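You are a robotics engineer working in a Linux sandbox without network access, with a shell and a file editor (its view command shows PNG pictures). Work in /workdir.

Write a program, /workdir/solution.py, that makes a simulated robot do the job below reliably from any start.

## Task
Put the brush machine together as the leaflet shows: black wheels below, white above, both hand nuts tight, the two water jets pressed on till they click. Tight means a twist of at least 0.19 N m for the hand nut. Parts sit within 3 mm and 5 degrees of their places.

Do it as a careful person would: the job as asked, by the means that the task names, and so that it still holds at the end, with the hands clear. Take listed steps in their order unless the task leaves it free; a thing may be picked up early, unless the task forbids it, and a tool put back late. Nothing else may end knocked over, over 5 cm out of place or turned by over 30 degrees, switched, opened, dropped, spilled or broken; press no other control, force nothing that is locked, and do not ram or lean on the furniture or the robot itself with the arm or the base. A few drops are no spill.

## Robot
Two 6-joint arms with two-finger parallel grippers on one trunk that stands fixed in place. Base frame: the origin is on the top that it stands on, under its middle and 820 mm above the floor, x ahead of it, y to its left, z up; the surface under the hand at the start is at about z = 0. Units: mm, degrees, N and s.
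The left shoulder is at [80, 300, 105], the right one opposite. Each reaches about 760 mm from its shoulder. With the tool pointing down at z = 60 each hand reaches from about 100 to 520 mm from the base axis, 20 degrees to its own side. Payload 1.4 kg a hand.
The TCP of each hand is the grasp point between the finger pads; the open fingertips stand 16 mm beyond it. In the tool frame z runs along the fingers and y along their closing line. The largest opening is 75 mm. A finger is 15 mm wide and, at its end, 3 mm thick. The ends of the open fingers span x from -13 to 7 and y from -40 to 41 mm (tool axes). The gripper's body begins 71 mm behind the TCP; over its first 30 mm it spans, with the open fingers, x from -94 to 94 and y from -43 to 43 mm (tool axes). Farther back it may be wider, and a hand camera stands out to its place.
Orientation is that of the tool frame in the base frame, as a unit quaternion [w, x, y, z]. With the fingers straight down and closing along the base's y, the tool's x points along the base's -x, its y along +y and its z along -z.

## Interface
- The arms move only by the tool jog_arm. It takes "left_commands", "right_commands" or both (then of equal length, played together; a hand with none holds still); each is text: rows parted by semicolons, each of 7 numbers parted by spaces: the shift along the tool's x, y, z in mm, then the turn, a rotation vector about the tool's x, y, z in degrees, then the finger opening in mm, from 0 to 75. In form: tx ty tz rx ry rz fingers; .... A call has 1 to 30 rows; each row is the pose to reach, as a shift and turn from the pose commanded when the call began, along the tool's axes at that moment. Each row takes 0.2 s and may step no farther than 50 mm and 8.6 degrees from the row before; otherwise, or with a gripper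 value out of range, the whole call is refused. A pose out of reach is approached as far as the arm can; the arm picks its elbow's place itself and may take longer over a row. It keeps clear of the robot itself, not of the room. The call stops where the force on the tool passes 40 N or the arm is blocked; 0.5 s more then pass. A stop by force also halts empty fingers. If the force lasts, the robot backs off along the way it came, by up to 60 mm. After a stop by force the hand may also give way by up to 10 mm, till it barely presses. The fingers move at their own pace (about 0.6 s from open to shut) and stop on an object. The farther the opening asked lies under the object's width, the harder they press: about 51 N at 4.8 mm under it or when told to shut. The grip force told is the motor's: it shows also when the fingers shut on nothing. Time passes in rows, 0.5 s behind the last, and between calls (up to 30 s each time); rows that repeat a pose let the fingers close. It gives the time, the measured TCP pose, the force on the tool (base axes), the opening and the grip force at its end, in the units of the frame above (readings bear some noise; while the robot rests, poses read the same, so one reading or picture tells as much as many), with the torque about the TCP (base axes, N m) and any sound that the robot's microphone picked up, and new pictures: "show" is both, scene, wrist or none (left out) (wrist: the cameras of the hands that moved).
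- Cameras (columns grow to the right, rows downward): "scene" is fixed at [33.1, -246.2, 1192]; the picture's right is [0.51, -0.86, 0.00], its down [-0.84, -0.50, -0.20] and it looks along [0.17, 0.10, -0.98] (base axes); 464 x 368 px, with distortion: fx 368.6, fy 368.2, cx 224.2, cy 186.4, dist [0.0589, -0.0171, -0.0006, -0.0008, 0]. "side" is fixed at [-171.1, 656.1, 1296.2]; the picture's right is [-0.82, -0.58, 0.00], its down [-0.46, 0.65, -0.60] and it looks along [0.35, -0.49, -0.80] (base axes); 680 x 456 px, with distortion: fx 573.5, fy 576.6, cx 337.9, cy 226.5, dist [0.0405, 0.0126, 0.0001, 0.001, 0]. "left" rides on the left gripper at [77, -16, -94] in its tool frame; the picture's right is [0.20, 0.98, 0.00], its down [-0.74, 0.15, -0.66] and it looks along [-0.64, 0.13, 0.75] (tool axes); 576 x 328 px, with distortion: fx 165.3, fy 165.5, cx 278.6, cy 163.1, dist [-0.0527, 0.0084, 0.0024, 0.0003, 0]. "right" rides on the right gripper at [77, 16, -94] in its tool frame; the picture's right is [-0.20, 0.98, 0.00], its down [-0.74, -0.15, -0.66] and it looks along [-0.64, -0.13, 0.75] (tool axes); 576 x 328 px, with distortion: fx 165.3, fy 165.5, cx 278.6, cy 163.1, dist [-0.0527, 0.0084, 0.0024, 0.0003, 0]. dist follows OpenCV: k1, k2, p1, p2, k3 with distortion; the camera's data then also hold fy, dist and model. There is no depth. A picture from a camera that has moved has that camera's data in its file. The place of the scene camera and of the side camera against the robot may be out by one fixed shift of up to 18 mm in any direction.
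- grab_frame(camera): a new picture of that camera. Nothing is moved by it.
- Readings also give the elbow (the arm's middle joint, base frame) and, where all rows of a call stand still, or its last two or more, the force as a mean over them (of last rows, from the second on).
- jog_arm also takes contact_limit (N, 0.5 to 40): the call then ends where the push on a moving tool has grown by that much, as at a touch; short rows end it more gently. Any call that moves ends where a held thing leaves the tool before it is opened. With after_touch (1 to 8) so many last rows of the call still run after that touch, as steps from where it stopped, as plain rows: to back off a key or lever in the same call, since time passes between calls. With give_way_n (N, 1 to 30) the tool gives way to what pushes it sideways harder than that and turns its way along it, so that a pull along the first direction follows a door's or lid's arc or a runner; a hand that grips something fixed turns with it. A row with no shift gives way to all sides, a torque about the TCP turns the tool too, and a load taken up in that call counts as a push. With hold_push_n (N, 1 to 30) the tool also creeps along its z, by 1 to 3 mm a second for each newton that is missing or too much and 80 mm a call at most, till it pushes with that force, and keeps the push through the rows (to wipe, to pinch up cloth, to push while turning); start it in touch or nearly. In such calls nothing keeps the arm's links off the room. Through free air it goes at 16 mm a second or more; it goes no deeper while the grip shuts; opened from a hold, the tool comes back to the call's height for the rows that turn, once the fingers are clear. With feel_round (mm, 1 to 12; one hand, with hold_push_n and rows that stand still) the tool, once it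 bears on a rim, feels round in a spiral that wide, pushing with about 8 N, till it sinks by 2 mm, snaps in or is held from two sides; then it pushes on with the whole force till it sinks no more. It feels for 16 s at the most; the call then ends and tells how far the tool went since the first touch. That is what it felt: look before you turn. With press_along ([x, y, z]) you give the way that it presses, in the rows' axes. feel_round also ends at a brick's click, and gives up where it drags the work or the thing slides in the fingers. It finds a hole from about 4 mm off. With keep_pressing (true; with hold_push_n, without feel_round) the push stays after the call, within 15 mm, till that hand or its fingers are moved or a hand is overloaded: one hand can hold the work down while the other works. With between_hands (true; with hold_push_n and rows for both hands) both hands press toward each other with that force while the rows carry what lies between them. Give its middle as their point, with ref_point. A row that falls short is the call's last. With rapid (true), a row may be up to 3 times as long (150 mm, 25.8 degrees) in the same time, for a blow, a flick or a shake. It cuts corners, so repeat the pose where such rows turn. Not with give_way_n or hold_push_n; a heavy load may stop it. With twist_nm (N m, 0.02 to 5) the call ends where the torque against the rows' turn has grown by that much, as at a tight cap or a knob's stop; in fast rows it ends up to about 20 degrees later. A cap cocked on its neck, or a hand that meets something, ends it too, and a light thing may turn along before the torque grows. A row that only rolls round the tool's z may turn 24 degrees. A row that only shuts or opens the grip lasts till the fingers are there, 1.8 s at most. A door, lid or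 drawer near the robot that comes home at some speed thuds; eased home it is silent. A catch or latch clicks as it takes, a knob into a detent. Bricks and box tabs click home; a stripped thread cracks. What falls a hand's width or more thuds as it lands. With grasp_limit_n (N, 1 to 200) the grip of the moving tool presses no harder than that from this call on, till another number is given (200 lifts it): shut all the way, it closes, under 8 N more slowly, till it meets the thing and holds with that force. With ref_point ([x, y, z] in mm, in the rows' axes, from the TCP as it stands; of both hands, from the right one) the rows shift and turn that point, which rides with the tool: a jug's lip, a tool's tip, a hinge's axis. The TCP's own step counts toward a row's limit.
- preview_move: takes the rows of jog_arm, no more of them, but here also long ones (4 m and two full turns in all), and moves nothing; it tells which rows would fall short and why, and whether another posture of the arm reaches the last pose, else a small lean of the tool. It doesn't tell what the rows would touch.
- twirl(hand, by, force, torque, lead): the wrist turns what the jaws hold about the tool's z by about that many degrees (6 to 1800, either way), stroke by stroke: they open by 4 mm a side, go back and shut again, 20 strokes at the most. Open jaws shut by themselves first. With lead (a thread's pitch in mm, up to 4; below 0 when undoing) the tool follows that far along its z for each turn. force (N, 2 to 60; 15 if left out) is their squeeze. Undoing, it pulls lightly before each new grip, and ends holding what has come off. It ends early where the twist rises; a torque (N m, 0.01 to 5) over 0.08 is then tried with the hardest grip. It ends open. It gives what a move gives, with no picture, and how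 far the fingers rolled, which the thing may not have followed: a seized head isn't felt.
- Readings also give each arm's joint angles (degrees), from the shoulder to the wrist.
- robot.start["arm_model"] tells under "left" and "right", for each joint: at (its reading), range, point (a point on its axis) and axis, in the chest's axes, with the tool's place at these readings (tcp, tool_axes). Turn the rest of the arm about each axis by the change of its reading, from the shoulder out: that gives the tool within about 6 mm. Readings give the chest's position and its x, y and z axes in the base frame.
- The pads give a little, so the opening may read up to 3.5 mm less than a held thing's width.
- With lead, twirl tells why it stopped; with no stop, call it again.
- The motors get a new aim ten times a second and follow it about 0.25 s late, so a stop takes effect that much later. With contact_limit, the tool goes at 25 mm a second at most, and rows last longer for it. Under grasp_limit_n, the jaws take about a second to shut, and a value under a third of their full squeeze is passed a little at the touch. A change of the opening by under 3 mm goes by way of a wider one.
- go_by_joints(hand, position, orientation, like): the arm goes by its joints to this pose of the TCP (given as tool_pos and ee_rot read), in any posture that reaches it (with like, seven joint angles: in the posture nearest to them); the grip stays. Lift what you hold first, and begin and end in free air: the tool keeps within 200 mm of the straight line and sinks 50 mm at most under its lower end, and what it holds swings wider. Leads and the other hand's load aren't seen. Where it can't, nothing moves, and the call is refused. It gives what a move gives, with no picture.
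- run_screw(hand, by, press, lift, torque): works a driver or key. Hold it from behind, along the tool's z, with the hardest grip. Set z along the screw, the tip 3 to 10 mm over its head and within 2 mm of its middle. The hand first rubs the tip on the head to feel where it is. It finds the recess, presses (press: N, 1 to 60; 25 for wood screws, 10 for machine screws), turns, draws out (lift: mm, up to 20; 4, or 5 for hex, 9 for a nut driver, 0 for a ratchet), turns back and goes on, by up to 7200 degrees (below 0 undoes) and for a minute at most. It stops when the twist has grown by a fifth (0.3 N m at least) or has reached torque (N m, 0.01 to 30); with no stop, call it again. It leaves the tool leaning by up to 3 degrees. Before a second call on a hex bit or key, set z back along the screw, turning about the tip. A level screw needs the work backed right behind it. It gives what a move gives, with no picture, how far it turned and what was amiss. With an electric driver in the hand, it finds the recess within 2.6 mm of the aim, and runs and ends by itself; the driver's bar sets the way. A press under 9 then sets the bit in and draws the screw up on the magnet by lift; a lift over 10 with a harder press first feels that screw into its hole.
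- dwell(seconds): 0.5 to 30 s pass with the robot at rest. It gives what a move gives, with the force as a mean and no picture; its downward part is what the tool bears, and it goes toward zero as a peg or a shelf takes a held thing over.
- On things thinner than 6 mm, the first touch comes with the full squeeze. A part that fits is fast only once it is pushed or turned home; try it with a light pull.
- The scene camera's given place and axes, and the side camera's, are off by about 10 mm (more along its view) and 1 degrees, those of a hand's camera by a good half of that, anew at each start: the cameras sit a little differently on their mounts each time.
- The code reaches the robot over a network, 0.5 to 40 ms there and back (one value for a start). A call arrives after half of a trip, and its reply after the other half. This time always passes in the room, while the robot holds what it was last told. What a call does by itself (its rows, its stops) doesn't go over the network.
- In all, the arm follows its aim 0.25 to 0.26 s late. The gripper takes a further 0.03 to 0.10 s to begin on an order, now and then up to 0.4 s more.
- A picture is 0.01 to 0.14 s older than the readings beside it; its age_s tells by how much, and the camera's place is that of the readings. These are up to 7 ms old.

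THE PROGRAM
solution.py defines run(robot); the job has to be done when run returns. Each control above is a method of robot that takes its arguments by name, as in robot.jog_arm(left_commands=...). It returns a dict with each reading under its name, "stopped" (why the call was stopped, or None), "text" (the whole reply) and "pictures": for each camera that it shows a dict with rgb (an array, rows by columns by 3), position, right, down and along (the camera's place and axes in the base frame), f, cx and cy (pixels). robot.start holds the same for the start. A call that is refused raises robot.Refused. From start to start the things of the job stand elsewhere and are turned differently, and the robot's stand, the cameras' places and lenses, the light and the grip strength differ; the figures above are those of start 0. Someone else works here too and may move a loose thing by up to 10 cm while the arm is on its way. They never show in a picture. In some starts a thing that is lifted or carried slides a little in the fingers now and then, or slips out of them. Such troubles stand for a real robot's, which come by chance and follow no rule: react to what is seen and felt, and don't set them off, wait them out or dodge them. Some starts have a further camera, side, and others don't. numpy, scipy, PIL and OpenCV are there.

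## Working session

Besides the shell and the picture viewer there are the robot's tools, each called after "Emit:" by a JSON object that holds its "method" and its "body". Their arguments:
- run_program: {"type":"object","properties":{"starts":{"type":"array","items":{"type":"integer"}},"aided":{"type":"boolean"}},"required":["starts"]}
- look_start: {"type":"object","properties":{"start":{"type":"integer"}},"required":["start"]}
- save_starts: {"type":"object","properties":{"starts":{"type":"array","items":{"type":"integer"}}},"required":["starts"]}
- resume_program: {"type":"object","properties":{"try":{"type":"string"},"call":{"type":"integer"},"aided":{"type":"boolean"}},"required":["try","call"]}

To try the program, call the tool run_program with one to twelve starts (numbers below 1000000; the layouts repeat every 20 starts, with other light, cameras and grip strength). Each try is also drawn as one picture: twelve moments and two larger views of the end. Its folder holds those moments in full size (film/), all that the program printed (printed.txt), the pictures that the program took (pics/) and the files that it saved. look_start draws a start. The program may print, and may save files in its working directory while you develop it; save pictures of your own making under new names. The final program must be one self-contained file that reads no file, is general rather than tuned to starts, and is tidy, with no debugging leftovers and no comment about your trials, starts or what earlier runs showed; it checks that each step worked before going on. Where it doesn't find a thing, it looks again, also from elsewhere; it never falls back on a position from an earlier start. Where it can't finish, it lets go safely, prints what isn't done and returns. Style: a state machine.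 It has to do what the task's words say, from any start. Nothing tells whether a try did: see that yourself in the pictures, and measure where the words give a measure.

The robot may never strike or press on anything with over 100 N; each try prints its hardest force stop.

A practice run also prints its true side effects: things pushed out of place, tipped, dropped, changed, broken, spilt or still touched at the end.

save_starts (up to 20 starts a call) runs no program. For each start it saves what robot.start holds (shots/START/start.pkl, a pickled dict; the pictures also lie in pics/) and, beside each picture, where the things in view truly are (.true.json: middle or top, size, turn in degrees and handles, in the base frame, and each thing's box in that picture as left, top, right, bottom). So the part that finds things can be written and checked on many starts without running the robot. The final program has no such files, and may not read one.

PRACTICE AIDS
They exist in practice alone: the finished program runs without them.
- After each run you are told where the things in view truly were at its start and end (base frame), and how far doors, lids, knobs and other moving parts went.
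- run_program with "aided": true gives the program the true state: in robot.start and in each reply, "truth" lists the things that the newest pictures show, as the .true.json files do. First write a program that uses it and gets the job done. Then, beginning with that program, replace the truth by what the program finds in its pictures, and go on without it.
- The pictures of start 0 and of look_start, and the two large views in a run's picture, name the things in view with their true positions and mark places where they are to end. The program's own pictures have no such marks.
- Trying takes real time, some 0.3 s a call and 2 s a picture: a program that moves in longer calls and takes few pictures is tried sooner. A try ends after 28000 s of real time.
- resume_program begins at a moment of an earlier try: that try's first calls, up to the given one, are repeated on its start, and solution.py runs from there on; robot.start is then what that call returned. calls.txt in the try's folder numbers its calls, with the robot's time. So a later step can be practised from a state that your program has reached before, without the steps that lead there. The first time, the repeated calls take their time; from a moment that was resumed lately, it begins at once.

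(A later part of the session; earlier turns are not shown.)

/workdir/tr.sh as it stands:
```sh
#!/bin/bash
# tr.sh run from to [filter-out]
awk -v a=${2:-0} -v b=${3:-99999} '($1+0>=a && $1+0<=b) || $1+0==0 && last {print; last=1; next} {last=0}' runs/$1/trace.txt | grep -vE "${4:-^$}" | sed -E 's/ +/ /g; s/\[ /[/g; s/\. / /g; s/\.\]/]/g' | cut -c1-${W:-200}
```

```bash
cd /workdir && cat src/h_hand.py
```

```text
# ---------------------------------------------------------------------------
# A hand at work. A seat is a part's pose in the machine's axes; heights are counted up from it.
# ---------------------------------------------------------------------------

STAGE = 12.0                 # mm of one go toward a contact; the soft joints keep the push of so much small
TIGHT = 0.55                 # N m as read, with the wrist's own friction


class Lost(Trouble):
    """A part is not where it was thought to be."""


class Hand:
    def __init__(self, bench, arm):
        self.bench, self.arm = bench, arm
        self.watcher = None

    # Taking hold and letting go

    def holding(self, placed):
        """The tool's pose that has the held part at this one."""
        return placed @ inverse(self.arm.held.pose)

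    def gripping(self):
        return self.arm.held is not None and self.arm.width > self.arm.held.kind.width / 3

    def grip(self, part, grasp):
        bench, arm, kind = self.bench, self.arm, part.kind
        hover = hover_height(kind)
        bench.travel(arm, self.above(part, grasp, hover + 6), kind.width + 16)
        arm.settle(self.above(part, grasp, hover), within=3, tries=2)
        part.loosen(resting(kind, 2, 0))
        if bench.look(arm, part)[1].get(part, 0) < SEEN:
            raise Lost(f"the {kind.name} is not where it was")
        for height in np.linspace(hover, 2, int(hover / 20) + 2)[1:]:
            arm.move(self.above(part, grasp, height), pace=5)
            if gap(arm.place(), self.above(part, grasp, height))[2] > 7:
                raise Trouble(f"the fingers do not get down to the {kind.name}")
        if bench.look(arm)[1].get(part, 1) < 0.5 * SEEN:
            raise Lost(f"the {kind.name} is not between the fingers")
        arm.settle(part.place() @ grasp, within=1.3)
        arm.fingers(0)
        if not -5 < arm.width - kind.width < 4:
            raise Trouble(f"the fingers did not close on the {kind.name}")
        level = inverse(arm.place()) @ part.place() @ upright(yaw=heading(grasp))
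        part.hand_to(arm)
        arm.held = part
        part.pose[1, 3] -= apply(part.pose, grasp[:3, 3])[1]
        part.loosen((1.0, 0.3, 0.3, 0.3, 0.7, 1.0 if kind.symmetry else 0), level)
        bench.look(arm)

    @staticmethod
    def above(part, grasp, height):
        return nudged(part.place(), lifting(part.kind, height)) @ grasp

    def lift(self):
        part = self.arm.held
        self.arm.move(self.above(part, inverse(part.pose), 45 if part.kind is GUARD else 30), pace=8)

    def check_hold(self):
        """See that the held part is still in the fingers, and how it sits there."""
        part = self.arm.held
        if self.gripping():
            part.loosen((0.5, 0.1, 0.5, 0.1, 0.5, 0.1))
            eyes = [self.watcher, self.arm] if self.watcher else [self.arm]
            support = [self.bench.look(eye)[1] for eye in eyes]
            if max(shares.get(part, 0) for shares in support) > 0.6 * SEEN:
                return support[-1]
        raise Trouble(f"the {part.kind.name} has slipped")

    def let_go(self):
        part = self.arm.held
        part.hand_to(None)
        self.arm.held = None
        self.arm.fingers(min(part.kind.width + 16, FULL_OPENING))
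        return part

    def draw_back(self, kind):
        """Take the open fingers up and back from a part."""
        arm = self.arm
        arm.move(nudged(arm.place(), lifting(kind, hover_height(kind) - 6)), pace=8)
        if kind is not GUARD:
            arm.move(shifted(arm.place(), *apply(upright(yaw=heading(arm.place())), (-30, 0, 8))))

    def set_down(self, placed):
        arm, part = self.arm, self.arm.held
        self.bench.travel(arm, self.holding(shifted(placed, z=40)))
        self.check_hold()
        arm.settle(self.holding(shifted(placed, z=9)), within=2, tries=2)
        arm.move(self.holding(shifted(placed, z=-2.5)), pace=3)
        self.let_go()
        part.restart(upright((*part.pose[:2, 3], placed[2, 3]), yaw_of(part.pose)), resting(part.kind, 3, 2))
        self.draw_back(part.kind)

    # Fitting

    def over(self, seat, height):
        return self.holding(self.bench.machine.place() @ nudged(seat, lifting(self.arm.held.kind, height)))

    def height(self, seat):
        return (inverse(self.bench.machine.place() @ seat) @ self.arm.held.place())[2, 3]

    def line_up(self, seat, height):
        """Hold the part still at this height, in line with its seat as the camera sees it."""
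        for _ in range(4):
            self.arm.settle(self.over(seat, height), within=0.8, tries=2)
            self.check_hold()
            miss = gap(self.over(seat, height) @ self.arm.held.pose, self.arm.held.place())
            if norm(miss[:2]) < 0.9 and abs(miss[2]) < 2.5:
                break

    def lower(self, seat, height, push=0.0):
        """Take the part toward this height, and tell how far above it it ends."""
        self.arm.move(self.over(seat, height), pace=3, push=push)
        return self.height(seat) - height

    def stir(self, seat, radius):
        """Circle with the part, bearing down lightly, so that it finds its way."""
        centre, shares = self.over(seat, self.height(seat) - 0.5), np.arange(1, 25) / 24
        sizes = radius * np.minimum(np.minimum(3 * shares, 1), 6 * (1 - shares))
        circle = (shifted(centre, size * np.cos(angle), size * np.sin(angle)) for size, angle in zip(sizes, 6 * np.pi * shares))
        self.arm.follow(self.arm.way(circle), push=2 + radius)

    def sink(self, seat, end):
        """Lower the part to this height, stage by stage, and stir it free where it catches."""
        radii = [2, 3.5, 2, 5, 3.5]
        while self.height(seat) > end + (2 if len(radii) > 3 else 3.5):
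            if self.lower(seat, max(self.height(seat) - STAGE, end - 1)) > 3:
                self.lower(seat, self.height(seat))
                self.check_hold()
                if not radii:
                    raise Trouble(f"the {self.arm.held.kind.name} does not go down")
                if self.height(seat) > end + 2:
                    self.stir(seat, radii.pop(0))

    def withdraw(self, seat, height):
        """Take the part back up to this height. Tells whether it came."""
        while self.height(seat) < height - 5:
            if self.lower(seat, min(self.height(seat) + STAGE, height)) < -5:
                self.lower(seat, self.height(seat))
                return False
        return True

    def press(self, seat):
        """Press a jet on till it clicks. One that made no sound has to stand a light pull."""
        for push in (7, 11, 15, 20, 26):
            if "snap" not in self.arm.heard:
                self.lower(seat, self.height(seat) - 1, push)
        self.lower(seat, self.height(seat) + 0.5)
        if "snap" not in self.arm.heard:
            self.check_hold()
            if self.height(seat) > 2 or self.lower(seat, 1, push=-5) > 1.5:
                raise Trouble("the water jet does not click on")
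            self.lower(seat, self.height(seat) - 0.5)

    # Screwing. The nut counts as a part of the machine, and the hand goes by the shaft.

    def twist(self):
        """The torque against a clockwise turn."""
        return self.arm.reply[f"{self.arm.side}_wrist_torque"][2]

    def swing(self, nut, grasp, first, last, pace, sink=0.0, **options):
        """Turn the hand about the shaft, from the first yaw on the machine to the last."""
        yaws = np.linspace(first, last, int(np.ceil(abs(last - first) / pace)) + 1)[1:]
        centre = nut.pose[:3, 3] - (0, 0, sink)
        self.arm.follow(self.arm.way(self.bench.machine.place() @ upright(centre, yaw) @ grasp for yaw in yaws), **options)

    def hand_yaw(self, grasp):
        return yaw_of(inverse(self.bench.machine.place()) @ self.arm.place() @ inverse(grasp))

    def screw(self, step, first, last):
        """Turn the held nut down, stroke by stroke, till it is tight. The fingers end open."""
        bench, arm, nut = self.bench, self.arm, self.arm.held
        grasp = inverse(nut.pose)
        nut.restart(upright(shifted(pose(step.seat), z=self.height(pose(step.seat)))[:3, 3], first), resting(NUT, 0.3, 1), bench.machine)
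        arm.held, heights = None, []
        while len(heights) < 12 or heights[-12] - heights[-1] > 1:
            heights.append(nut.pose[2, 3] - step.seat[2])
            if heights[-1] > 1.5:
                self.swing(nut, grasp, first, last, 7, 0.5, push=4, twist_nm=TIGHT)
                tight = bool(arm.reply["stopped"])
            else:
                tight = self.tighten(nut, grasp, first, last)
            turned = wrap(self.hand_yaw(grasp) - first)
            self.swing(nut, grasp, first + turned, first + turned + 0.1, 7)
            arm.fingers(NUT.width + 20)
            nut.pose = nudged(nut.pose, (0, 0, turned / 360 * 1.4, 0, 0, turned))
            nut.loosen((0, 0, 0.7, 0, 0, 5))
            if not tight:
                self.swing(nut, grasp, first + turned, first, 7)
            if bench.look(arm, nut)[1].get(nut, 0) < 0.6 * SEEN:
                raise Trouble("the hand nut is not on its shaft")
            if tight:
                return
            arm.fingers(0)
            if not -5 < arm.width - NUT.width < 5:
                raise Trouble("the fingers did not close on the hand nut")
        raise Trouble("the hand nut does not run down its thread")

    def tighten(self, nut, grasp, first, last):
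        """One slow stroke, which ends where the nut is tight. Tells whether it is."""
        yaws = np.linspace(first, last, int((first - last) / 7) + 1)
        for start, end in itertools.pairwise(yaws):
            self.swing(nut, grasp, start, end, 2.5, 0.3, push=2)
            if self.twist() > TIGHT:
                return True
        return False
```

```bash
cd /workdir && cat src/i_job.py && cat devlayer.py e8.py full.py build.sh t.sh
```

```text
# ---------------------------------------------------------------------------
# The job, as a state machine. Each state is a method that gives the next state.
# ---------------------------------------------------------------------------

TROUBLES_PER_STEP = 7


class State(Enum):
    PREPARE = auto()      # unfold the arms and find where their cameras sit
    LOCATE = auto()       # find the machine base
    SURVEY = auto()       # find the parts
    CHOOSE = auto()       # take up the leaflet's next step and plan it
    SEARCH = auto()       # look for a part that is missing
    PICK = auto()
    SET_DOWN = auto()     # stand the part on the table, for the other arm or a fresh grip
    BRING = auto()
    LOWER = auto()
    PRESS = auto()
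    SCREW = auto()
    RELEASE = auto()
    VERIFY = auto()       # see where on its guide the part has ended
    RECOVER = auto()
    INSPECT = auto()      # look over the finished machine
    GIVE_UP = auto()
    FINISH = auto()
    DONE = auto()


class Job:
    def __init__(self, robot):
        self.robot, self.bench = robot, Bench(robot)
        self.planner = Planner(self.bench)
        self.hands = {arm: Hand(self.bench, arm) for arm in (self.bench.right, self.bench.left)}
        self.to_do, self.mounted = leaflet(), {}
        self.plan = self.seat = self.stroke = None
        self.fastened, self.troubles, self.last_seen = False, 0, None

    @property
    def step(self):
        return self.to_do[0]

    @property
    def hand(self):
        return self.hands[self.plan.arm]

    def run(self):
        state = State.PREPARE
        while state is not State.DONE:
            try:
                state = getattr(self, state.name.lower())()
            except (Trouble, self.robot.Refused) as trouble:
                state = self.after(state, trouble)

    def after(self, state, trouble):
        """The state that follows a trouble."""
        print(f"{state.name.lower()}: {trouble}")
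        self.troubles += 1
        if isinstance(trouble, Lost):
            self.forget(self.plan.part)
        if state is State.GIVE_UP:
            return State.FINISH
        if self.troubles > TROUBLES_PER_STEP:
            return State.GIVE_UP
        return state if state in (State.PREPARE, State.LOCATE, State.SURVEY, State.INSPECT) else State.RECOVER

    def forget(self, part):
        self.last_seen = part.place()[:3, 3]
        self.bench.things.remove(part)

    # Getting ready

    def prepare(self):
        for arm in self.hands:
            arm.move(nudged(arm.place(), (0, 0, 25, 0, -8, 0)))
            arm.move(arm.rest_pose)
            arm.synchronise()
            arm.move(leaning((480, arm.rest_pose[1, 3], 330), 0, 65 + 2 * self.troubles))
            self.bench.calibrate_camera(arm)
            arm.move(arm.rest_pose)
        return State.LOCATE

    def locate(self):
        bench = self.bench
        if not bench.find_machine(View(self.robot.grab_frame(camera="scene")["pictures"]["scene"])):
            raise Trouble("the machine base is not in sight")
        views = {bench.right: (((-95, 0, 170), 10, 22), ((-115, 0, 80), 10, 25), ((-105, 95, 120), 35, 25), ((-40, -140, 170), 30, 28)),
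                 bench.left: (((-45, 235, 70), -50, 25), ((-110, 185, 60), -40, 25))}
        for arm, places in views.items():
            for offset, yaw, pitch in places:
                frame = bench.machine.place()
                _, support = bench.view_from(arm, apply(frame, offset), yaw_of(frame) + yaw, pitch, bench.machine)
            bench.park(arm)
            if support.get(bench.machine, 0) < SEEN:
                raise Trouble(f"the {arm.side} camera does not show the machine base")
        return State.SURVEY

    def survey(self):
        bench = self.bench
        views = {bench.right: ((290, -450, -10), (360, -470, 25), (370, -440, -45)), bench.left: ((280, 300, 0), (400, 300, 0))}
        for arm, places in views.items():
            for x, y, yaw in places:
                view, _ = bench.view_from(arm, (x, y, 150), yaw, 12)
                for kind in PARTS:
                    while len(bench.of_kind(kind)) < kind.count and bench.find(arm, view, kind, (x + 50, y), 260):
                        pass
                bench.look(arm, view=view)
            bench.park(arm)
        return State.CHOOSE

    # One step

    def choose(self):
        if not self.to_do:
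            return State.INSPECT
        parts = [part for part in self.bench.of_kind(self.step.kind) if part not in self.mounted.values()]
        if len(parts) < sum(step.kind is self.step.kind for step in self.to_do):
            return State.SEARCH
        self.plan = self.planner.plan(self.step, [part for part in parts if part.parent] or parts)
        return State.PICK

    def search(self):
        """Look where the part was last seen, then ever farther from there."""
        bench, kind = self.bench, self.step.kind
        spots = grid((240, 340, 440), span(480, 120))
        centre = np.array([340.0, 0]) if self.last_seen is None else self.last_seen[:2]
        spots = [centre, centre, *sorted(spots, key=lambda spot: norm(spot - centre))]
        for number, spot in enumerate(spots):
            arm = bench.left if spot[1] > 50 else bench.right
            bench.park(bench.other(arm))
            yaw = arm.bearing(spot) + 35 * (number == 1) * np.sign(arm.stand[1] - spot[1])
            position = apply(upright((*spot, 140), yaw), (-45, 0, 0))
            while bench.room(bench.bulk(arm), leaning(position, yaw, 20)) < 25 and position[2] < 300:
                position[2] += 20
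            view, _ = bench.view_from(arm, position, yaw, 12)
            part = bench.find(arm, view, kind, spot, 200, (BOARD, TABLE))
            if part:
                bench.look(arm, view=view)
                return State.CHOOSE
        self.troubles += TROUBLES_PER_STEP // 2
        raise Trouble(f"the {kind.name} is nowhere to be seen")

    def pick(self):
        part, arm, grasp, direct = self.plan
        on_guide = part.parent is not None
        self.bench.park(self.bench.other(arm))
        self.seat, self.fastened, arm.heard = None, False, ""
        self.hand.grip(part, grasp)
        if on_guide:
            self.choose_seat(yaw_of(inverse(self.bench.machine.place()) @ part.place()))
            return State.LOWER
        self.hand.lift()
        return State.BRING if direct else State.SET_DOWN

    def set_down(self):
        self.seat = None
        self.hand.set_down(self.planner.stopover_for(self.plan.arm))
        return State.CHOOSE

    def choose_seat(self, yaw=None):
        arm, step = self.plan.arm, self.step
        grasp = inverse(arm.held.pose)
        if step.kind is NUT:
            self.stroke = self.planner.stroke_for(arm, step, grasp)
            yaw = self.stroke[0] if yaw is None else yaw
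        elif yaw is None:
            placed = self.planner.seat_for(arm, step, grasp)[1]
            if placed is None:
                raise Trouble(f"the {step.kind.name} cannot be brought to its place")
            yaw = yaw_of(inverse(self.bench.machine.place()) @ placed)
        self.seat = upright(step.seat, yaw)

    def bring(self):
        bench, hand, step = self.bench, self.hand, self.step
        self.choose_seat()
        bench.travel(hand.arm, hand.over(self.seat, step.mouth + 15))
        if step.kind is GUARD:
            hand.watcher = bench.other(hand.arm)
            bench.view_from(hand.watcher, apply(bench.machine.place(), (-45, 190, 110)), -40, 40, bench.machine)
        hand.check_hold()
        hand.line_up(self.seat, step.mouth + 5)
        return State.LOWER

    def lower(self):
        self.hand.sink(self.seat, self.step.end)
        self.hand.check_hold()
        self.hand.sink(self.seat, self.step.end)
        return {JET: State.PRESS, NUT: State.SCREW}.get(self.step.kind, State.RELEASE)

    def press(self):
        self.hand.press(self.seat)
        self.fastened = True
        return State.RELEASE

    def screw(self):
        self.hand.screw(self.step, *self.stroke)
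        self.fastened = True
        self.hand.draw_back(NUT)
        return State.VERIFY

    def release(self):
        part = self.hand.let_go()
        turned = yaw_of(inverse(self.bench.machine.place()) @ part.pose)
        part.restart(upright(self.step.seat, turned), resting(part.kind, 0.5, 0.5), self.bench.machine)
        self.hand.draw_back(part.kind)
        return State.VERIFY

    def verify(self):
        bench, step, part = self.bench, self.step, self.plan.part
        part.loosen((0.7, 0.7, 2, 1, 1, 1))
        share = bench.look(self.hand.watcher or self.plan.arm)[1].get(part, 0)
        self.hand.watcher = None
        if share < 0.6 * SEEN:
            raise Lost(f"the {part.kind.name} is not on its seat")
        if norm(part.pose[:3, 3] - step.seat) > 3 or tilt_of(part.pose) > 5 or (part.kind in (JET, NUT) and not self.fastened):
            raise Trouble(f"the {part.kind.name} does not sit right")
        self.mounted[self.to_do.pop(0)] = part
        self.troubles, self.plan, self.last_seen = 0, None, None
        return State.CHOOSE

    # When something has gone wrong

    def recover(self):
        if not self.plan:
            return State.CHOOSE
        hand, part = self.hand, self.plan.part
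        hand.watcher = None
        if hand.gripping():
            near = self.seat is not None and norm(gap(hand.over(self.seat, 0), hand.arm.place())[:2]) < 30
            if not near or hand.withdraw(self.seat, self.step.mouth + 15):
                return State.BRING if near and self.troubles % 2 else State.SET_DOWN
            return State.RELEASE
        if hand.arm.held:
            self.forget(hand.let_go())
        hand.arm.fingers(min(part.kind.width + 16, FULL_OPENING))
        self.plan = None
        hand.draw_back(part.kind)
        return State.CHOOSE

    def give_up(self):
        if self.plan and self.hand.gripping():
            self.set_down()
        return State.FINISH

    # The end

    def inspect(self):
        return State.FINISH

    def finish(self):
        for arm in self.hands:
            try:
                self.bench.park(arm)
            except (Trouble, self.robot.Refused) as trouble:
                print(f"finish: {trouble}")
        print("Not done: " + ", ".join(step.kind.name for step in self.to_do) if self.to_do else "The brush machine is together.")
        return State.DONE


def run(robot):
    Job(robot).run()
# ----- development layer -----
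import pickle, time, traceback, functools, os
np.set_printoptions(precision=1, suppress=True, linewidth=200)
NAMES={'brush machine base':MACHINE,'splash pan':PAN,'sole brush':SOLE,'splash guard':GUARD,'black brush wheel':BLACK_WHEEL,'white brush wheel':WHITE_WHEEL,'spacer ring':SPACER,'clamp disc':DISC,'hand nut':NUT,'water jet':JET}
class Rec:
    def __init__(s,robot):
        s._r=robot; s.start=robot.start; s.Refused=robot.Refused; s.log=[]; s.clock=0; s.truth=robot.start.get('truth')
    def __getattr__(s,name):
        def call(**kw):
            try: r=getattr(s._r,name)(**kw)
            except s.Refused as x: s.log.append((name,kw,{'refused':str(x)})); raise
            e=dict(r); e.pop('text',None)
            if r.get('pictures'): e['pictures']={c:{**p,'rgb':cv2.imencode('.png',np.asarray(p['rgb']))[1].tobytes()} for c,p in r['pictures'].items()}
            s.log.append((name,kw,e)); s.clock=r.get('clock',s.clock)
            if r.get('truth'): s.truth=r['truth']
            extra={k:v for k,v in r.items() if not k.startswith(('left','right','chest','stopped')) and k not in('clock','text','pictures','truth','stopped','taken')}
            if extra or r.get('stopped'): say('   !!',r.get('stopped'),extra)
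            return r
        return call
    def dump(s): pickle.dump(dict(start=s.start,log=s.log),open('log.pkl','wb'))
REC=None
LINES=[]
def say(*a): LINES.append(' '.join(['%d %.0f'%(len(REC.log),REC.clock),*map(str,a)]))
def vs_truth(t):
    c=apply(t.place(),(0,0,30.5 if t.kind is MACHINE else {PAN:8.5,SOLE:18,NUT:11}.get(t.kind,t.kind.height/2)))
    T=[x for x in REC.truth or [] if NAMES.get(x['name']) is t.kind]
    if not T: return '-'
    x=min(T,key=lambda x:norm(c-x['centre'])); d=c-x['centre']
    return '%s%s%s'%(d,' y%.1f'%wrap(yaw_of(t.place())-x['yaw']-(0 if t.kind is NUT else 90),t.kind.symmetry) if t.kind.symmetry else '',' t%.1f/%s'%(tilt_of(t.place()),x['tilt']) if x['tilt'] or tilt_of(t.place())>1 else '')
def trace(cls,name,fmt=None,before=False):
    f=getattr(cls,name)
    @functools.wraps(f)
    def g(s,*a,**k):
        if before: say('>',name,*[getattr(x,'side',None) or getattr(getattr(x,'kind',x),'name','') for x in a])
        r=f(s,*a,**k)
        t=fmt(s,r,*a,**k) if fmt else None
        if t is not None: say(' ',name,t)
        return r
    setattr(cls,name,g)
def short(t): return ''.join(w[:3] for w in t.kind.name.split())
def look_fmt(b,r,arm,lead=None,view=None):
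    sup=r[1]; m=[t for t in (lead,arm.held,b.machine) if t in sup]
    return arm.side[0]+' '+' '.join('%s:%.2f'%(short(t),v) for t,v in sup.items())+' | '+' '.join(short(t)+vs_truth(t) for t in dict.fromkeys(m))
def force(arm): return 'F%s w%.1f'%(np.array(arm.reply[arm.side+'_ft_force']),arm.width)
def tr(name): return [(x['centre'],x['yaw'],x['tilt']) for x in REC.truth or [] if name in x['name']]
def near_truth(t):
    T=[x for x in REC.truth or [] if NAMES.get(x['name']) is t.kind]
    if not T: return ''
    x=min(T,key=lambda x:norm(apply(t.place(),(0,0,t.kind.height/2))-x['centre'])); return 'T%s y%s t%s'%(np.array(x['centre']),x['yaw'],x['tilt'])
def install():
    global print
    trace(Bench,'look',look_fmt)
    trace(Bench,'find',lambda b,r,arm,view,kind,*a,**k:kind.name+(' %s %s'%(r.place()[:3,3],vs_truth(r)) if r else ' -'))
    trace(Bench,'calibrate_camera',lambda b,r,arm:gap(arm.camera.pose,arm.stated_mount))
    trace(Arm,'fingers',lambda a,r,o:'%s %s'%(o,force(a)))
    for n in ('lower','stir'): trace(Hand,n,lambda j,r,seat,h,*a,**k:'to %.1f %s h %.1f off %s %s %s'%(h,a or k or '',j.height(seat),gap(j.arm.held.place(),j.bench.machine.place()@seat),force(j.arm),near_truth(j.arm.held)))
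    trace(Hand,'swing',lambda j,r,nut,grasp,a,b,*c,**k:'%.0f>%.0f at %.1f h %.1f tw %.2f %s %s'%(a,b,j.hand_yaw(grasp),nut.pose[2,3]-109,j.twist(),force(j.arm),near_truth(nut)) if k else None)
    trace(Bench,'retrace',lambda b,r,arm,v,t,*a:'MOVED '+short(t) if r else None)
    trace(Arm,'settle',lambda a,r,goal,**k:'%s droop %s'%(gap(a.place(),goal),a.droop*10))
    trace(Planner,'plan',lambda p,r,*a:'%s %s direct %s at %s head %.0f pitch %.0f q %s'%(short(r.part),r.arm.side,r.direct,r.part.place()[:3,3],heading(r.part.place()@r.grasp),180-tilt_of(r.grasp),r.arm.angles_for(r.part.place()@r.grasp).round()))
    trace(Planner,'stroke_for',lambda p,r,*a:np.array(r))
    for st in State:
        if st is not State.DONE: trace(Job,st.name.lower(),None,True)
    real=print
    def both(*a): say('TROUBLE',*a); real('%d %.0f'%(len(REC.log),REC.clock),*a)
    print=both
def run(robot):
    global REC
    REC=Rec(robot); install(); t=time.process_time()
    try: dev_run(REC)
    except Exception: print(traceback.format_exc()[-500:])
    finally:
        REC.dump(); say('cpu %.0f'%(time.process_time()-t)); open('trace.txt','w').write('\n'.join(LINES)+'\n')
def which(robot):
    p=[x for x in robot.start['truth'] if x['name']=='splash pan'][0]['centre']
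    return min(PANS,key=lambda k:norm(np.array(PANS[k])-p[:2]))
PANS={0: [478.0, 343.0], 1: [470.0, 346.0], 2: [449.0, 336.0], 3: [430.0, 329.0], 4: [443.0, 335.0], 5: [463.0, 325.0], 7: [456.0, 341.0], 8: [480.0, 327.0], 9: [439.0, 337.0], 10: [473.0, 339.0], 11: [470.0, 325.0], 12: [442.0, 332.0], 13: [428.0, 326.0], 14: [440.0, 339.0], 15: [456.0, 330.0], 17: [459.0, 319.0], 18: [456.0, 333.0], 19: [464.0, 340.0]}
def dev_run(robot):
    global TIGHT
    j=Job(robot); n=which(robot); S=j.to_do
    j.to_do={1:S[4:13:2],3:S[4:13:2],8:S[4:13:2],2:S[5:14:2],9:S[5:14:2],4:S[:4]+S[14:],14:S[:4]+S[14:],5:S[14:]+S[:6],7:S[14:]+S[:6],10:S[:10]}[n]
    TIGHT={3:1.0,8:2.5,9:1.6}.get(n,TIGHT)
    j.run()
def dev_run(robot):
    Job(robot).run()
#!/bin/bash
cd /workdir
if [ -n "$1" ]; then cat src/*.py devlayer.py $1 > solution.py; else cat src/*.py > solution.py; fi
python3 -c "import ast;ast.parse(open('/workdir/solution.py').read())"
#!/bin/bash
# t.sh run from to [exclude]
awk -v a=${2:-0} -v b=${3:-99999} '($1+0>=a && $1+0<=b)' runs/$1/trace.txt | grep -vE "${4:-^$}" | sed -E 's/ +/ /g; s/\[ /[/g; s/\. / /g; s/\.\]/]/g; s/ \]/]/g; s/(look [lr]) .*(.{0}) \| /\1 \2| /' | cut -c1-${W:-170}
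```

```bash
cd /workdir && ls runs | tail -15 && cat calls.py replay.py ed.py sc.py fake.py && ls runs/008*4* 
```

```text
007_start3
007_start5
007_start7
007_start8
007_start9
008_start1
008_start10
008_start14
008_start2
008_start3
008_start4
008_start5
008_start7
008_start8
008_start9
import sys,numpy as np
from replay import log
np.set_printoptions(precision=1,suppress=True,linewidth=200)
L=log(sys.argv[1])['log']; a,b=int(sys.argv[2]),int(sys.argv[3]); h=sys.argv[4] if len(sys.argv)>4 else 'right'
for n in range(a,min(b,len(L))+1):
    nm,k,e=L[n-1]
    rows=len(k.get(h+'_commands','').split(';'))
    o={x:v for x,v in k.items() if 'commands' not in x}
    print(n,nm,rows,o if nm!='go_by_joints' else '',*( [e['clock'],np.array(e[h+'_tool_pos']),'F',np.array(e[h+'_ft_force']),'T',e[h+'_wrist_torque'],'w',e[h+'_grip_width'],e[h+'_finger_force'],e['stopped']] if h+'_tool_pos' in e else []),*[ (t['name'][:8],t['centre'],t['yaw'],t['tilt']) for t in e.get('truth') or [] if len(sys.argv)>5 and sys.argv[5] in t['name']])
"""replay(run, upto=None, src=None): re-run a try's program on its logged replies. Gives the namespace and the looks."""
import sys, pickle, glob, os, io, contextlib, numpy as np, cv2
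from tools import sheet, save
class Done(BaseException): pass
class Replay:
    class Refused(Exception): pass
    def __init__(s,L,upto): s.start=L['start']; s.L=L['log']; s.n=0; s.upto=upto or len(s.L)
    def __getattr__(s,name):
        def call(**kw):
            if s.n>=min(s.upto,len(s.L)): raise Done
            nm,k,e=s.L[s.n]; s.n+=1
            if nm!=name: print('DIVERGED at',s.n,nm,name,file=sys.stderr); raise Done
            if 'refused' in e: raise s.Refused(e['refused'])
            e=dict(e)
            if e.get('pictures'): e['pictures']={c:{**p,'rgb':cv2.imdecode(np.frombuffer(p['rgb'],np.uint8),1)} for c,p in e['pictures'].items()}
            return e
        return call
def folder(run): return sorted(glob.glob(f'/workdir/runs/{run}'))[0]
def log(run): return pickle.load(open(folder(run)+'/log.pkl','rb'))
def replay(run,upto=None,src=None,quiet=True,patch=None):
    path=src or folder(run)+'/solution.py'; G={}
    exec(compile(open(path).read(),path,'exec'),G)
    R=Replay(log(run),upto); looks={}; G['looks']=looks
    old=G['Bench'].look
    def look(b,arm,*a,**k):
        r=old(b,arm,*a,**k); view=r[0]
        looks[R.n]=dict(view=view,names=[t.kind.name for t in b.in_sight(arm,view)],pairs=[(t.kind.shape,t.seen_from(arm.camera)[0]) for t in b.in_sight(arm,view)],hand=(getattr(b,'hands_in_view',None) or b.hand_in_view)(arm),camera=arm.camera.place(),tool=arm.place())
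        return r
    G['Bench'].look=look
    init=G['Job'].__init__
    def ini(j,*a): G['J']=j; init(j,*a)
    G['Job'].__init__=ini
    if patch: patch(G)
    G['Rec'].dump=lambda s:None
    cwd=os.getcwd(); os.chdir('/workdir/tmp')
    try:
        with contextlib.redirect_stdout(io.StringIO() if quiet else sys.stdout): G['run'](R)
    except Done: pass
    os.chdir(cwd)
    return G
def overlay(G,view,pairs,scene=(),scale=2,crop=None,gamma=.7,marks=True):
    im=(255*(view.rgb/255)**gamma).astype(np.uint8); im=cv2.resize(im,None,fx=scale,fy=scale,interpolation=cv2.INTER_CUBIC)
    for e,(s,T) in zip(G['outlines'](view,pairs,scene),pairs) if marks else ():
        if not len(e.points): continue
        px=G['edge_pixels'](view,e,T)[0]; nr,way,m=G['match_edges'](view,e,T,1)
        for p,w,mm in zip(px,way,m):
            cv2.circle(im,tuple(np.round(((p+.5)*scale-.5)*4).astype(int)),4,(0,255,0) if abs(w)<1.2 and mm>.25 else (255,0,255),-1,cv2.LINE_AA,2)
    if crop: im=im[int(crop[1]*scale):int(crop[3]*scale),int(crop[0]*scale):int(crop[2]*scale)]
    return im
def show(G,ns,name='v.png',cols=2,**k):
    sheet(name,[(n,overlay(G,G['looks'][n]['view'],G['looks'][n]['pairs'],G['looks'][n]['hand'],**k)) for n in ns],cols)
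def raw(run,ns,name='v.png',cols=2,scale=2,crop=None,gamma=.7):
    L=log(run)['log']; it=[]
    for n in ns:
        p=list(L[n-1][2]['pictures'].values())[0]; im=cv2.imdecode(np.frombuffer(p['rgb'],np.uint8),1)
        it.append((n,(255*(im/255)**gamma).astype(np.uint8)))
    sheet(name,it,cols,scale,crop)
if __name__=='__main__':
    ns=[int(x) for x in sys.argv[2].split(',')]; opt=eval('dict(%s)'%(sys.argv[3] if len(sys.argv)>3 else ''))
    if opt.pop('raw',0): raw(sys.argv[1],ns,**opt)
    else: show(replay(sys.argv[1],max(ns)+1),ns,**opt)
def sub(path,old,new,count=1):
    path='/workdir/'+path; s=open(path).read(); assert old in s,(path,old[:60]); open(path,'w').write(s.replace(old,new,count))
def between(path,a,b,new):
    path='/workdir/'+path; s=open(path).read(); i=s.index(a); j=s.index(b,i) if b else len(s); open(path,'w').write(s[:i]+new+s[j:])
V,C,B,A,W,J='src/b_vision.py','src/c_shapes.py','src/d_belief.py','src/e_arm.py','src/f_world.py','src/g_job.py'
from replay import log
import glob,os,numpy as np
exec(''.join(open('/workdir/src/'+f).read() for f in ('a_head.py','b_vision.py','c_shapes.py','d_belief.py','e_arm.py')))
np.set_printoptions(precision=0,suppress=True,linewidth=200)
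def seg(p,a,b): t=np.clip((p-a)@(b-a)/((b-a)@(b-a)),0,1); return norm(p-a-t*(b-a))
ok=[];bad=[]
for r in sorted(glob.glob('runs/00[78]*')):
    L=log(os.path.basename(r)); ch={h:Chain(L['start'],h) for h in('left','right')}
    for n,(nm,k,e) in enumerate(L['log'],1):
        for h in ch:
            if h+'_commands' in k and h+'_tool_pos' in e:
                q=np.array(e[h+'_joint angles'])[ch[h].turning]; T,P,_=ch[h].frames(q); c=apply(T,(77,16 if h=='right' else -16,-94))
                row=(round(norm(c[:2]-P[0,:2])),round(c[2]),round(seg(c,P[1],P[2])),r[5:],n,h,q,[v for kk,v in e.items() if 'out of reach' in kk])
                (bad if row[-1] else ok).append(row)
for b in bad: print(*b[:-1],b[-1][0][:90])
print()
for b in sorted(ok,key=lambda r:r[0])[:14]: print(*b[:-1])
"""A crude stand-in for the robot: perfect joints, pictures from nowhere. Only for catching slips in the code."""
import sys, pickle, numpy as np
from tools import load, truth
src=open('/workdir/solution.py').read(); G={}; exec(compile(src,'/workdir/solution.py','exec'),G); globals().update(G)
class Fake:
    class Refused(Exception): pass
    def __init__(s,n):
        s.start=load(n); s.last={k:v for k,v in s.start.items() if k not in('pictures','arm_model')}; s.ch={h:Chain(s.start,h) for h in('left','right')}
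        s.q={h:s.ch[h].rest.copy() for h in s.ch}; s.cmd={h:s.ch[h].forward(s.q[h]) for h in s.ch}
        s.M={h:inverse(s.cmd[h])@View(s.start['pictures'][h]).stated for h in s.ch}; s.job=None
    def put(s,h,T):
        q=s.ch[h].solve(T,s.q[h]); assert q is not None
        if s.ch[h].leeway(q)<-1.5: print('LIMIT',q)
        a=getattr(JOB[0].bench,h) if JOB else None
        if a and a.held: q=q-np.degrees(s.ch[h].jacobian(q).T@np.array([0,0,a.held.kind.weight*np.degrees(.001),0,0,0])/STIFFNESS)
        q=np.clip(s.q[h],q-FRICTION*1.05,q+FRICTION*.95); T=s.ch[h].forward(q)
        s.q[h]=q; x,y,z,w=Rotation.from_matrix(T[:3,:3]).as_quat()
        s.last.update({h+'_tool_pos':T[:3,3].tolist(),h+'_ee_rot':[w,x,y,z],h+'_joint angles':np.insert(q,2,0).tolist()}); s.last['clock']+=.2
    def jog_arm(s,**k):
        for h in s.ch:
            if h+'_commands' in k:
                rows=np.array([r.split() for r in k[h+'_commands'].split(';')],float); assert len(rows)<=30
                d=np.diff(np.vstack([np.zeros(7),rows]),axis=0); assert np.linalg.norm(d[:,:3],axis=1).max()<50 and np.linalg.norm(d[:,3:6],axis=1).max()<8.6,d
                for r in rows: T=s.cmd[h]@pose(r[:3],r[3:6]); s.put(h,T)
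                s.cmd[h]=T; s.last[h+'_grip_width']=max(r[6],s.width)
        s.last['clock']+=.5; s.last['heard']='snap' if JOB[0].to_do and JOB[0].step.kind is JET else ''; s.last['right_wrist_torque']=[0,0,2.5]; return dict(s.last)
    width=0
    def go_by_joints(s,hand,position,orientation,like):
        w,x,y,z=orientation; s.cmd[hand]=pose(position,Rotation.from_quat([x,y,z,w]).as_rotvec(degrees=True)); s.put(hand,s.cmd[hand]); return dict(s.last)
    def grab_frame(s,camera):
        p=dict(s.start['pictures'][camera])
        if camera in s.ch: T=s.ch[camera].forward(s.q[camera])@s.M[camera]; p.update(position=T[:3,3],right=T[:3,0],down=T[:3,1],along=T[:3,2])
        return dict(pictures={camera:p},stopped=None,text='')
n=int(sys.argv[1]); R=Fake(n); R.start['truth']=truth(n)
JOB=[]; ji=Job.__init__
def ini(j,*a): ji(j,*a); JOB.append(j)
Job.__init__=ini
def look(b,arm,lead=None,view=None):
    if len(b.things)==1 and arm.side=='left': b.machine.pose=upright((354,-166,82))
    return view or b.picture(arm),{t:1 for t in b.things}
def find(b,arm,view,kind,*a,**k):
    T=[x for x in truth(n) if NAMES[x['name']] is kind]; i=len(b.of_kind(kind))
    if i<len(T): x=T[i]; return b.add(kind,upright((*x['centre'][:2],12),x['yaw']+(0 if kind is NUT else 90)),resting(kind,2))
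Bench.look=look; Bench.find=find; Bench.calibrate_camera=lambda b,a:None
pk=Hand.grip
def pick(j,part,*a): R.width=part.kind.width-1; return pk(j,part,*a)
Hand.grip=pick
import os; os.chdir('/workdir/tmp'); run(R)
runs/008_start14:
calls.txt
film
film.png
log.pkl
pics
printed.txt
solution.py
trace.txt

runs/008_start4:
calls.txt
film
film.png
log.pkl
pics
printed.txt
solution.py
trace.txt
```

```bash
cd /workdir && grep -n TROUBLE runs/008_start4/trace.txt | cut -c1-120; W=230 ./tr.sh 008_start4 60 175 | cut -c1-250
```

```text
127:137 285 TROUBLE verify: the sole brush is not on its seat
190:204 425 TROUBLE search: the sole brush is nowhere to be seen
252:269 566 TROUBLE search: the sole brush is nowhere to be seen
255:270 570 TROUBLE Not done: sole brush, water jet, water jet, splash guard
62 116 settle [0.6 0.1 1.4 0 -0.1 -0 ] droop [0.5 -2.7 0.8 1.6 0.8 -0.7]
63 118 fingers 0 F[-1.3 0.4 0.8] w50.4
64 118 look l blawhe:0.24 blawhe:0.75 splpan:0.83 | splpan[0.4 -0.9 -0.8] y-0.8
65 121 > set_down
67 126 look l macbas:0.86 splpan:0.81 | splpan[0.7 -2.8 -1.4] y-0.9 t0.7/1 macbas[-1.8 -6.1 -0.4] y-0.8
68 132 settle [1.1 -1.4 0.3 -0.3 -0.2 0.2] droop [0.4 -2.7 0.2 0.1 0.8 -0.1]
70 135 fingers 67 F[-1.3 0.6 1.6] w67.3
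72 138 > choose
72 138 plan splpan right direct True at [225.3 49.9 -0 ] head 90 pitch 32 q [61 13 117 20 75 -21]
72 138 > pick
76 157 settle [-0 0.1 -0.9 -0.2 -0.1 0.1] droop [0.3 1.9 1.3 -0.1 0.6 -0.3]
77 157 look r macbas:0.97 watjet:1.00 watjet:0.48 blawhe:0.42 splpan:0.68 | splpan[-1.7 -5.7 -1.9] y-0.9 macbas[-2 -5.7 -0.4] y-0.7
80 160 look r macbas:1.00 watjet:1.00 watjet:0.32 blawhe:0.45 splpan:0.70 | macbas[-2 -5.7 -0.3] y-0.7
83 173 settle [-0.2 0.6 1.6 0 -0 -0 ] droop [0.4 -4.7 0.3 2.3 1.1 0.1]
84 174 fingers 0 F[-1.4 -2.2 1.4] w50.2
85 174 look r macbas:1.00 watjet:0.61 watjet:0.66 splpan:0.80 | splpan[-1.5 -5.9 -2.2] y-1.0 macbas[-2 -5.7 -0.3] y-0.7
86 176 > bring
89 185 look r macbas:0.90 solbru:0.77 cladis:0.93 cladis:0.38 whiwhe:0.76 whiwhe:0.81 splgua:0.96 splpan:0.84 | splpan[-2.3 -5 0.2] y-0.6 macbas[-2.1 -5.7 -0.2] y-0.7
91 194 settle [0.1 0.5 -0.2 0.1 0.1 0 ] droop [1.1 -0.2 0.6 -3.2 0.3 0.2]
92 194 look r macbas:0.90 solbru:0.75 cladis:0.90 cladis:0.36 whiwhe:0.78 whiwhe:0.80 splgua:0.96 splpan:0.86 | splpan[-2.5 -5.3 -0.2] y-0.7 macbas[-2.1 -5.7 -0.2] y-0.7
92 194 > lower
93 197 lower to 124.1 h 122.7 off [0.9 1.3 122.7 0.1 0.1 0 ] F[3.9 3.2 2.3] w50.2 T[355 -166 213] y90.0 t0
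94 198 lower to 110.7 h 109.4 off [1 0.5 109.4 0.1 -0.1 -0.1] F[4 3.2 2.3] w50.2 T[355 -166 200] y90.0 t0
95 200 lower to 97.4 h 96.0 off [0.5 1.3 96 0 0.1 0.1] F[5.1 1.6 1.6] w50.2 T[355 -166 187] y90.0 t0
96 202 lower to 84.0 h 83.6 off [0.6 -0 83.6 -0 0.1 -0.1] F[3.4 3.8 1.8] w50.2 T[355 -166 175] y90.0 t0
97 204 lower to 71.6 h 71.3 off [0.5 0.8 71.3 0 0.2 0 ] F[4.7 2.7 0.4] w50.2 T[355 -166 162] y90.0 t0
98 205 lower to 59.3 h 58.6 off [0.9 0.5 58.6 0 0.1 -0.1] F[4.1 4.4 0.9] w50.2 T[356 -166 150] y90.0 t0
99 207 lower to 46.6 h 45.7 off [0.7 1 45.7 0 0.2 0 ] F[4.7 2.3 1.1] w50.2 T[356 -166 137] y90.0 t0
100 209 lower to 33.7 h 32.8 off [0.2 -0.2 32.8 -0.1 0.1 -0.1] F[3.6 2.9 0.1] w50.2 T[355 -166 124] y90.0 t0
101 211 lower to 20.8 h 20.4 off [0.1 0.4 20.4 -0 -0 0 ] F[2.7 0 0.2] w50.2 T[355 -166 112] y90.0 t0
102 212 lower to 8.4 h 9.1 off [0.3 -0 9.1 0.2 -0.2 -0 ] F[-0.1 1.9 0.9] w50.2 T[355 -166 100] y90.0 t0
103 214 lower to -1.0 h 1.7 off [0 0.6 1.7 0.2 -0.3 -0 ] F[0.1 -0.9 0.4] w50.2 T[355 -166 93] y90.0 t0
104 214 look r macbas:0.72 whiwhe:0.78 splgua:1.00 splpan:0.78 | splpan[-2 -5.3 -0.3] y-0.7 macbas[-2.2 -5.7 -0.2] y-0.7
104 214 > release
105 216 fingers 67 F[-0.7 -1.8 1.2] w67.2
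107 219 > verify
108 219 look r macbas:0.76 cladis:0.95 whiwhe:0.91 whiwhe:0.73 splgua:1.00 splpan:0.71 | macbas[-2.2 -5.6 -0.2] y-0.7
108 219 > choose
108 219 plan solbru right direct True at [419.3 -367.3 12.2] head -0 pitch 25 q [-11 11 114 29 86 -6]
108 219 > pick
112 236 settle [-1.4 -0.1 -1.8 -0.1 0.4 0 ] droop [1.5 1.9 1.9 0.3 1.7 -0.3]
113 236 look r macbas:0.85 solbru:0.75 cladis:0.80 cladis:0.20 whiwhe:0.81 whiwhe:0.81 splgua:0.99 splpan:0.91 | solbru[-5 -6.8 0.2] y-0.5 macbas[-2.2 -5.6 -0.2] y-0.7
117 241 look r macbas:0.82 solbru:0.75 cladis:0.83 cladis:0.16 whiwhe:0.71 whiwhe:0.84 splgua:1.00 splpan:0.87 | macbas[-2.2 -5.6 -0.2] y-0.7
119 249 settle [-0.3 -0.6 -0.2 0.1 0.1 -0.2] droop [0.6 -1.7 1.5 1.1 1.3 -0.1]
120 251 fingers 0 F[-1.9 1.2 0.5] w43.2
121 251 look r macbas:0.80 solbru:0.78 cladis:0.84 cladis:0.20 whiwhe:0.83 whiwhe:0.73 splgua:1.00 splpan:0.97 | solbru[-5.1 -6.6 0.3] y0.1 macbas[-2.1 -5.5 -0.1] y-0.7
122 253 > bring
125 262 look r macbas:0.74 solbru:0.73 cladis:0.86 whiwhe:0.84 whiwhe:0.80 splgua:0.99 splpan:0.65 | solbru[-3.1 -5.2 0.7] y-0.1 macbas[-2.2 -5.5 -0.1] y-0.7
127 270 settle [-1 0.1 -0.1 -0 0.1 0 ] droop [0.9 0.5 3 1.1 0.2 0.1]
128 270 look r macbas:0.67 solbru:0.73 cladis:0.85 whiwhe:0.84 whiwhe:0.83 splgua:1.00 splpan:0.58 | solbru[-3.1 -4.5 1.1] y-0.7 macbas[-2.2 -5.5 -0.1] y-0.7
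130 278 settle [-0.1 -0.5 -0.4 0 0 0 ] droop [0.8 0.1 2.9 1 -0.1 -0.2]
131 278 look r macbas:0.70 solbru:0.74 cladis:0.96 whiwhe:0.71 whiwhe:0.88 splgua:1.00 splpan:0.60 | solbru[-3 -5.5 0.8] y-0.7 macbas[-2.2 -5.5 -0.1] y-0.7
131 278 > lower
132 280 lower to 3.5 h 4.7 off [-0.1 -0.7 4.7 0.2 -0.2 0 ] F[-0.4 1.3 2.9] w43.2 T[355 -166 106] y-90.0 t0
133 280 retrace MOVED solbru
133 280 look r macbas:0.72 solbru:0.75 cladis:0.84 whiwhe:0.83 whiwhe:0.91 splgua:1.00 splpan:0.59 | solbru[-2.6 -5.6 2.3] y-0.6 t2.6/0 macbas[-2.2 -5.6 -0.1] y-0.7
133 280 > release
134 282 fingers 60 F[0.8 0.2 2.7] w60.2
136 285 > verify
137 285 look r macbas:0.85 solbru:0.17 cladis:0.85 cladis:0.46 hannut:1.00 whiwhe:0.84 whiwhe:0.81 splgua:1.00 splpan:0.63 | macbas[-2.2 -5.6 -0.1] y-0.7
137 285 TROUBLE verify: the sole brush is not on its seat
137 285 > recover
138 286 fingers 60 F[3.7 0.1 2.2] w60.2
140 290 > choose
140 290 > search
142 293 look r macbas:0.80 cladis:0.83 cladis:0.35 whiwhe:0.84 whiwhe:0.77 splgua:0.98 watjet:0.92 watjet:1.00 blawhe:0.94 blawhe:0.83 sparin:0.86 sparin:0.94 splpan:0.81 | macbas[-2.8 -5.4 -0.1] y-0.6
142 293 find sole brush -
144 296 look r macbas:0.87 cladis:0.86 cladis:0.72 hannut:1.00 hannut:0.90 whiwhe:0.84 whiwhe:0.89 splgua:1.00 splpan:0.55 | macbas[-2.8 -5.5 -0.1] y-0.6
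144 296 find sole brush -
146 300 look r macbas:0.83 cladis:0.27 whiwhe:0.62 splgua:0.92 watjet:1.00 watjet:0.89 blawhe:0.94 blawhe:0.80 sparin:0.90 sparin:0.71 splpan:0.57 | macbas[-2.9 -5.4 -0.1] y-0.6
146 300 find sole brush -
148 304 look r macbas:0.80 cladis:0.94 cladis:0.41 hannut:0.97 hannut:1.00 whiwhe:0.81 whiwhe:0.71 splgua:0.90 blawhe:1.00 splpan:0.74 | macbas[-2.9 -5.4 -0.1] y-0.6
148 304 find sole brush -
150 309 look r macbas:0.82 whiwhe:0.52 splgua:0.94 blawhe:0.90 blawhe:0.89 splpan:0.79 | macbas[-2.9 -5.2 -0 ] y-0.6
150 309 find sole brush -
152 312 look r macbas:0.85 cladis:0.90 cladis:0.31 whiwhe:0.78 whiwhe:0.79 splgua:0.96 splpan:0.75 | macbas[-2.9 -5.2 -0 ] y-0.6
152 312 find sole brush -
154 317 look r macbas:0.94 cladis:0.47 whiwhe:0.62 splgua:0.95 watjet:0.79 splpan:0.84 | macbas[-2.9 -5.2 -0 ] y-0.6
154 317 find sole brush -
156 320 look r macbas:0.93 cladis:0.94 cladis:0.64 hannut:0.95 hannut:0.96 whiwhe:0.78 whiwhe:0.86 splgua:1.00 watjet:0.92 watjet:1.00 blawhe:0.83 blawhe:0.77 sparin:0.93 splpan:0.65 | macbas[-2.9 -5.3 0 ] y-0.6
156 320 find sole brush -
158 326 look r macbas:0.76 watjet:0.81 watjet:0.86 blawhe:0.80 sparin:0.83 splpan:0.59 | macbas[-2.9 -5.2 0 ] y-0.6
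158 326 find sole brush -
160 332 look r macbas:0.66 cladis:0.92 cladis:0.48 hannut:0.97 hannut:1.00 whiwhe:0.78 whiwhe:0.82 splgua:1.00 splpan:0.61 | macbas[-2.9 -5.2 0 ] y-0.6
160 332 find sole brush -
162 338 look r macbas:0.83 watjet:0.75 watjet:0.80 blawhe:0.92 blawhe:0.87 sparin:0.86 sparin:0.76 splpan:0.74 | macbas[-2.9 -5.1 0 ] y-0.6
162 338 find sole brush -
164 342 look r macbas:0.92 splpan:0.68 | macbas[-2.9 -5.1 -0 ] y-0.6
164 342 find sole brush -
167 350 look r macbas:0.59 cladis:0.93 cladis:0.28 hannut:0.89 hannut:1.00 whiwhe:0.81 whiwhe:0.84 splgua:0.97 splpan:0.68 | macbas[-2.9 -5.1 -0 ] y-0.6
167 350 find sole brush -
169 354 look r macbas:0.92 cladis:0.92 cladis:0.73 hannut:1.00 hannut:0.90 whiwhe:0.95 splgua:0.94 splpan:0.74 | macbas[-2.9 -5.1 0 ] y-0.6
169 354 find sole brush -
172 361 look l macbas:0.84 hannut:0.86 watjet:1.00 blawhe:0.94 blawhe:0.90 splpan:0.63 | macbas[-2.9 -5.1 -0 ] y-0.6
172 361 find sole brush -
174 364 look l macbas:0.93 splgua:0.97 blawhe:0.91 splpan:0.67 | macbas[-2.9 -5.1 -0 ] y-0.6
174 364 find sole brush -
```

```bash
cd /workdir && python3 replay.py 008_start4 121,133,137,142 "scale=2,crop=(100,0,480,328)"
```

```text
(no output)
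```

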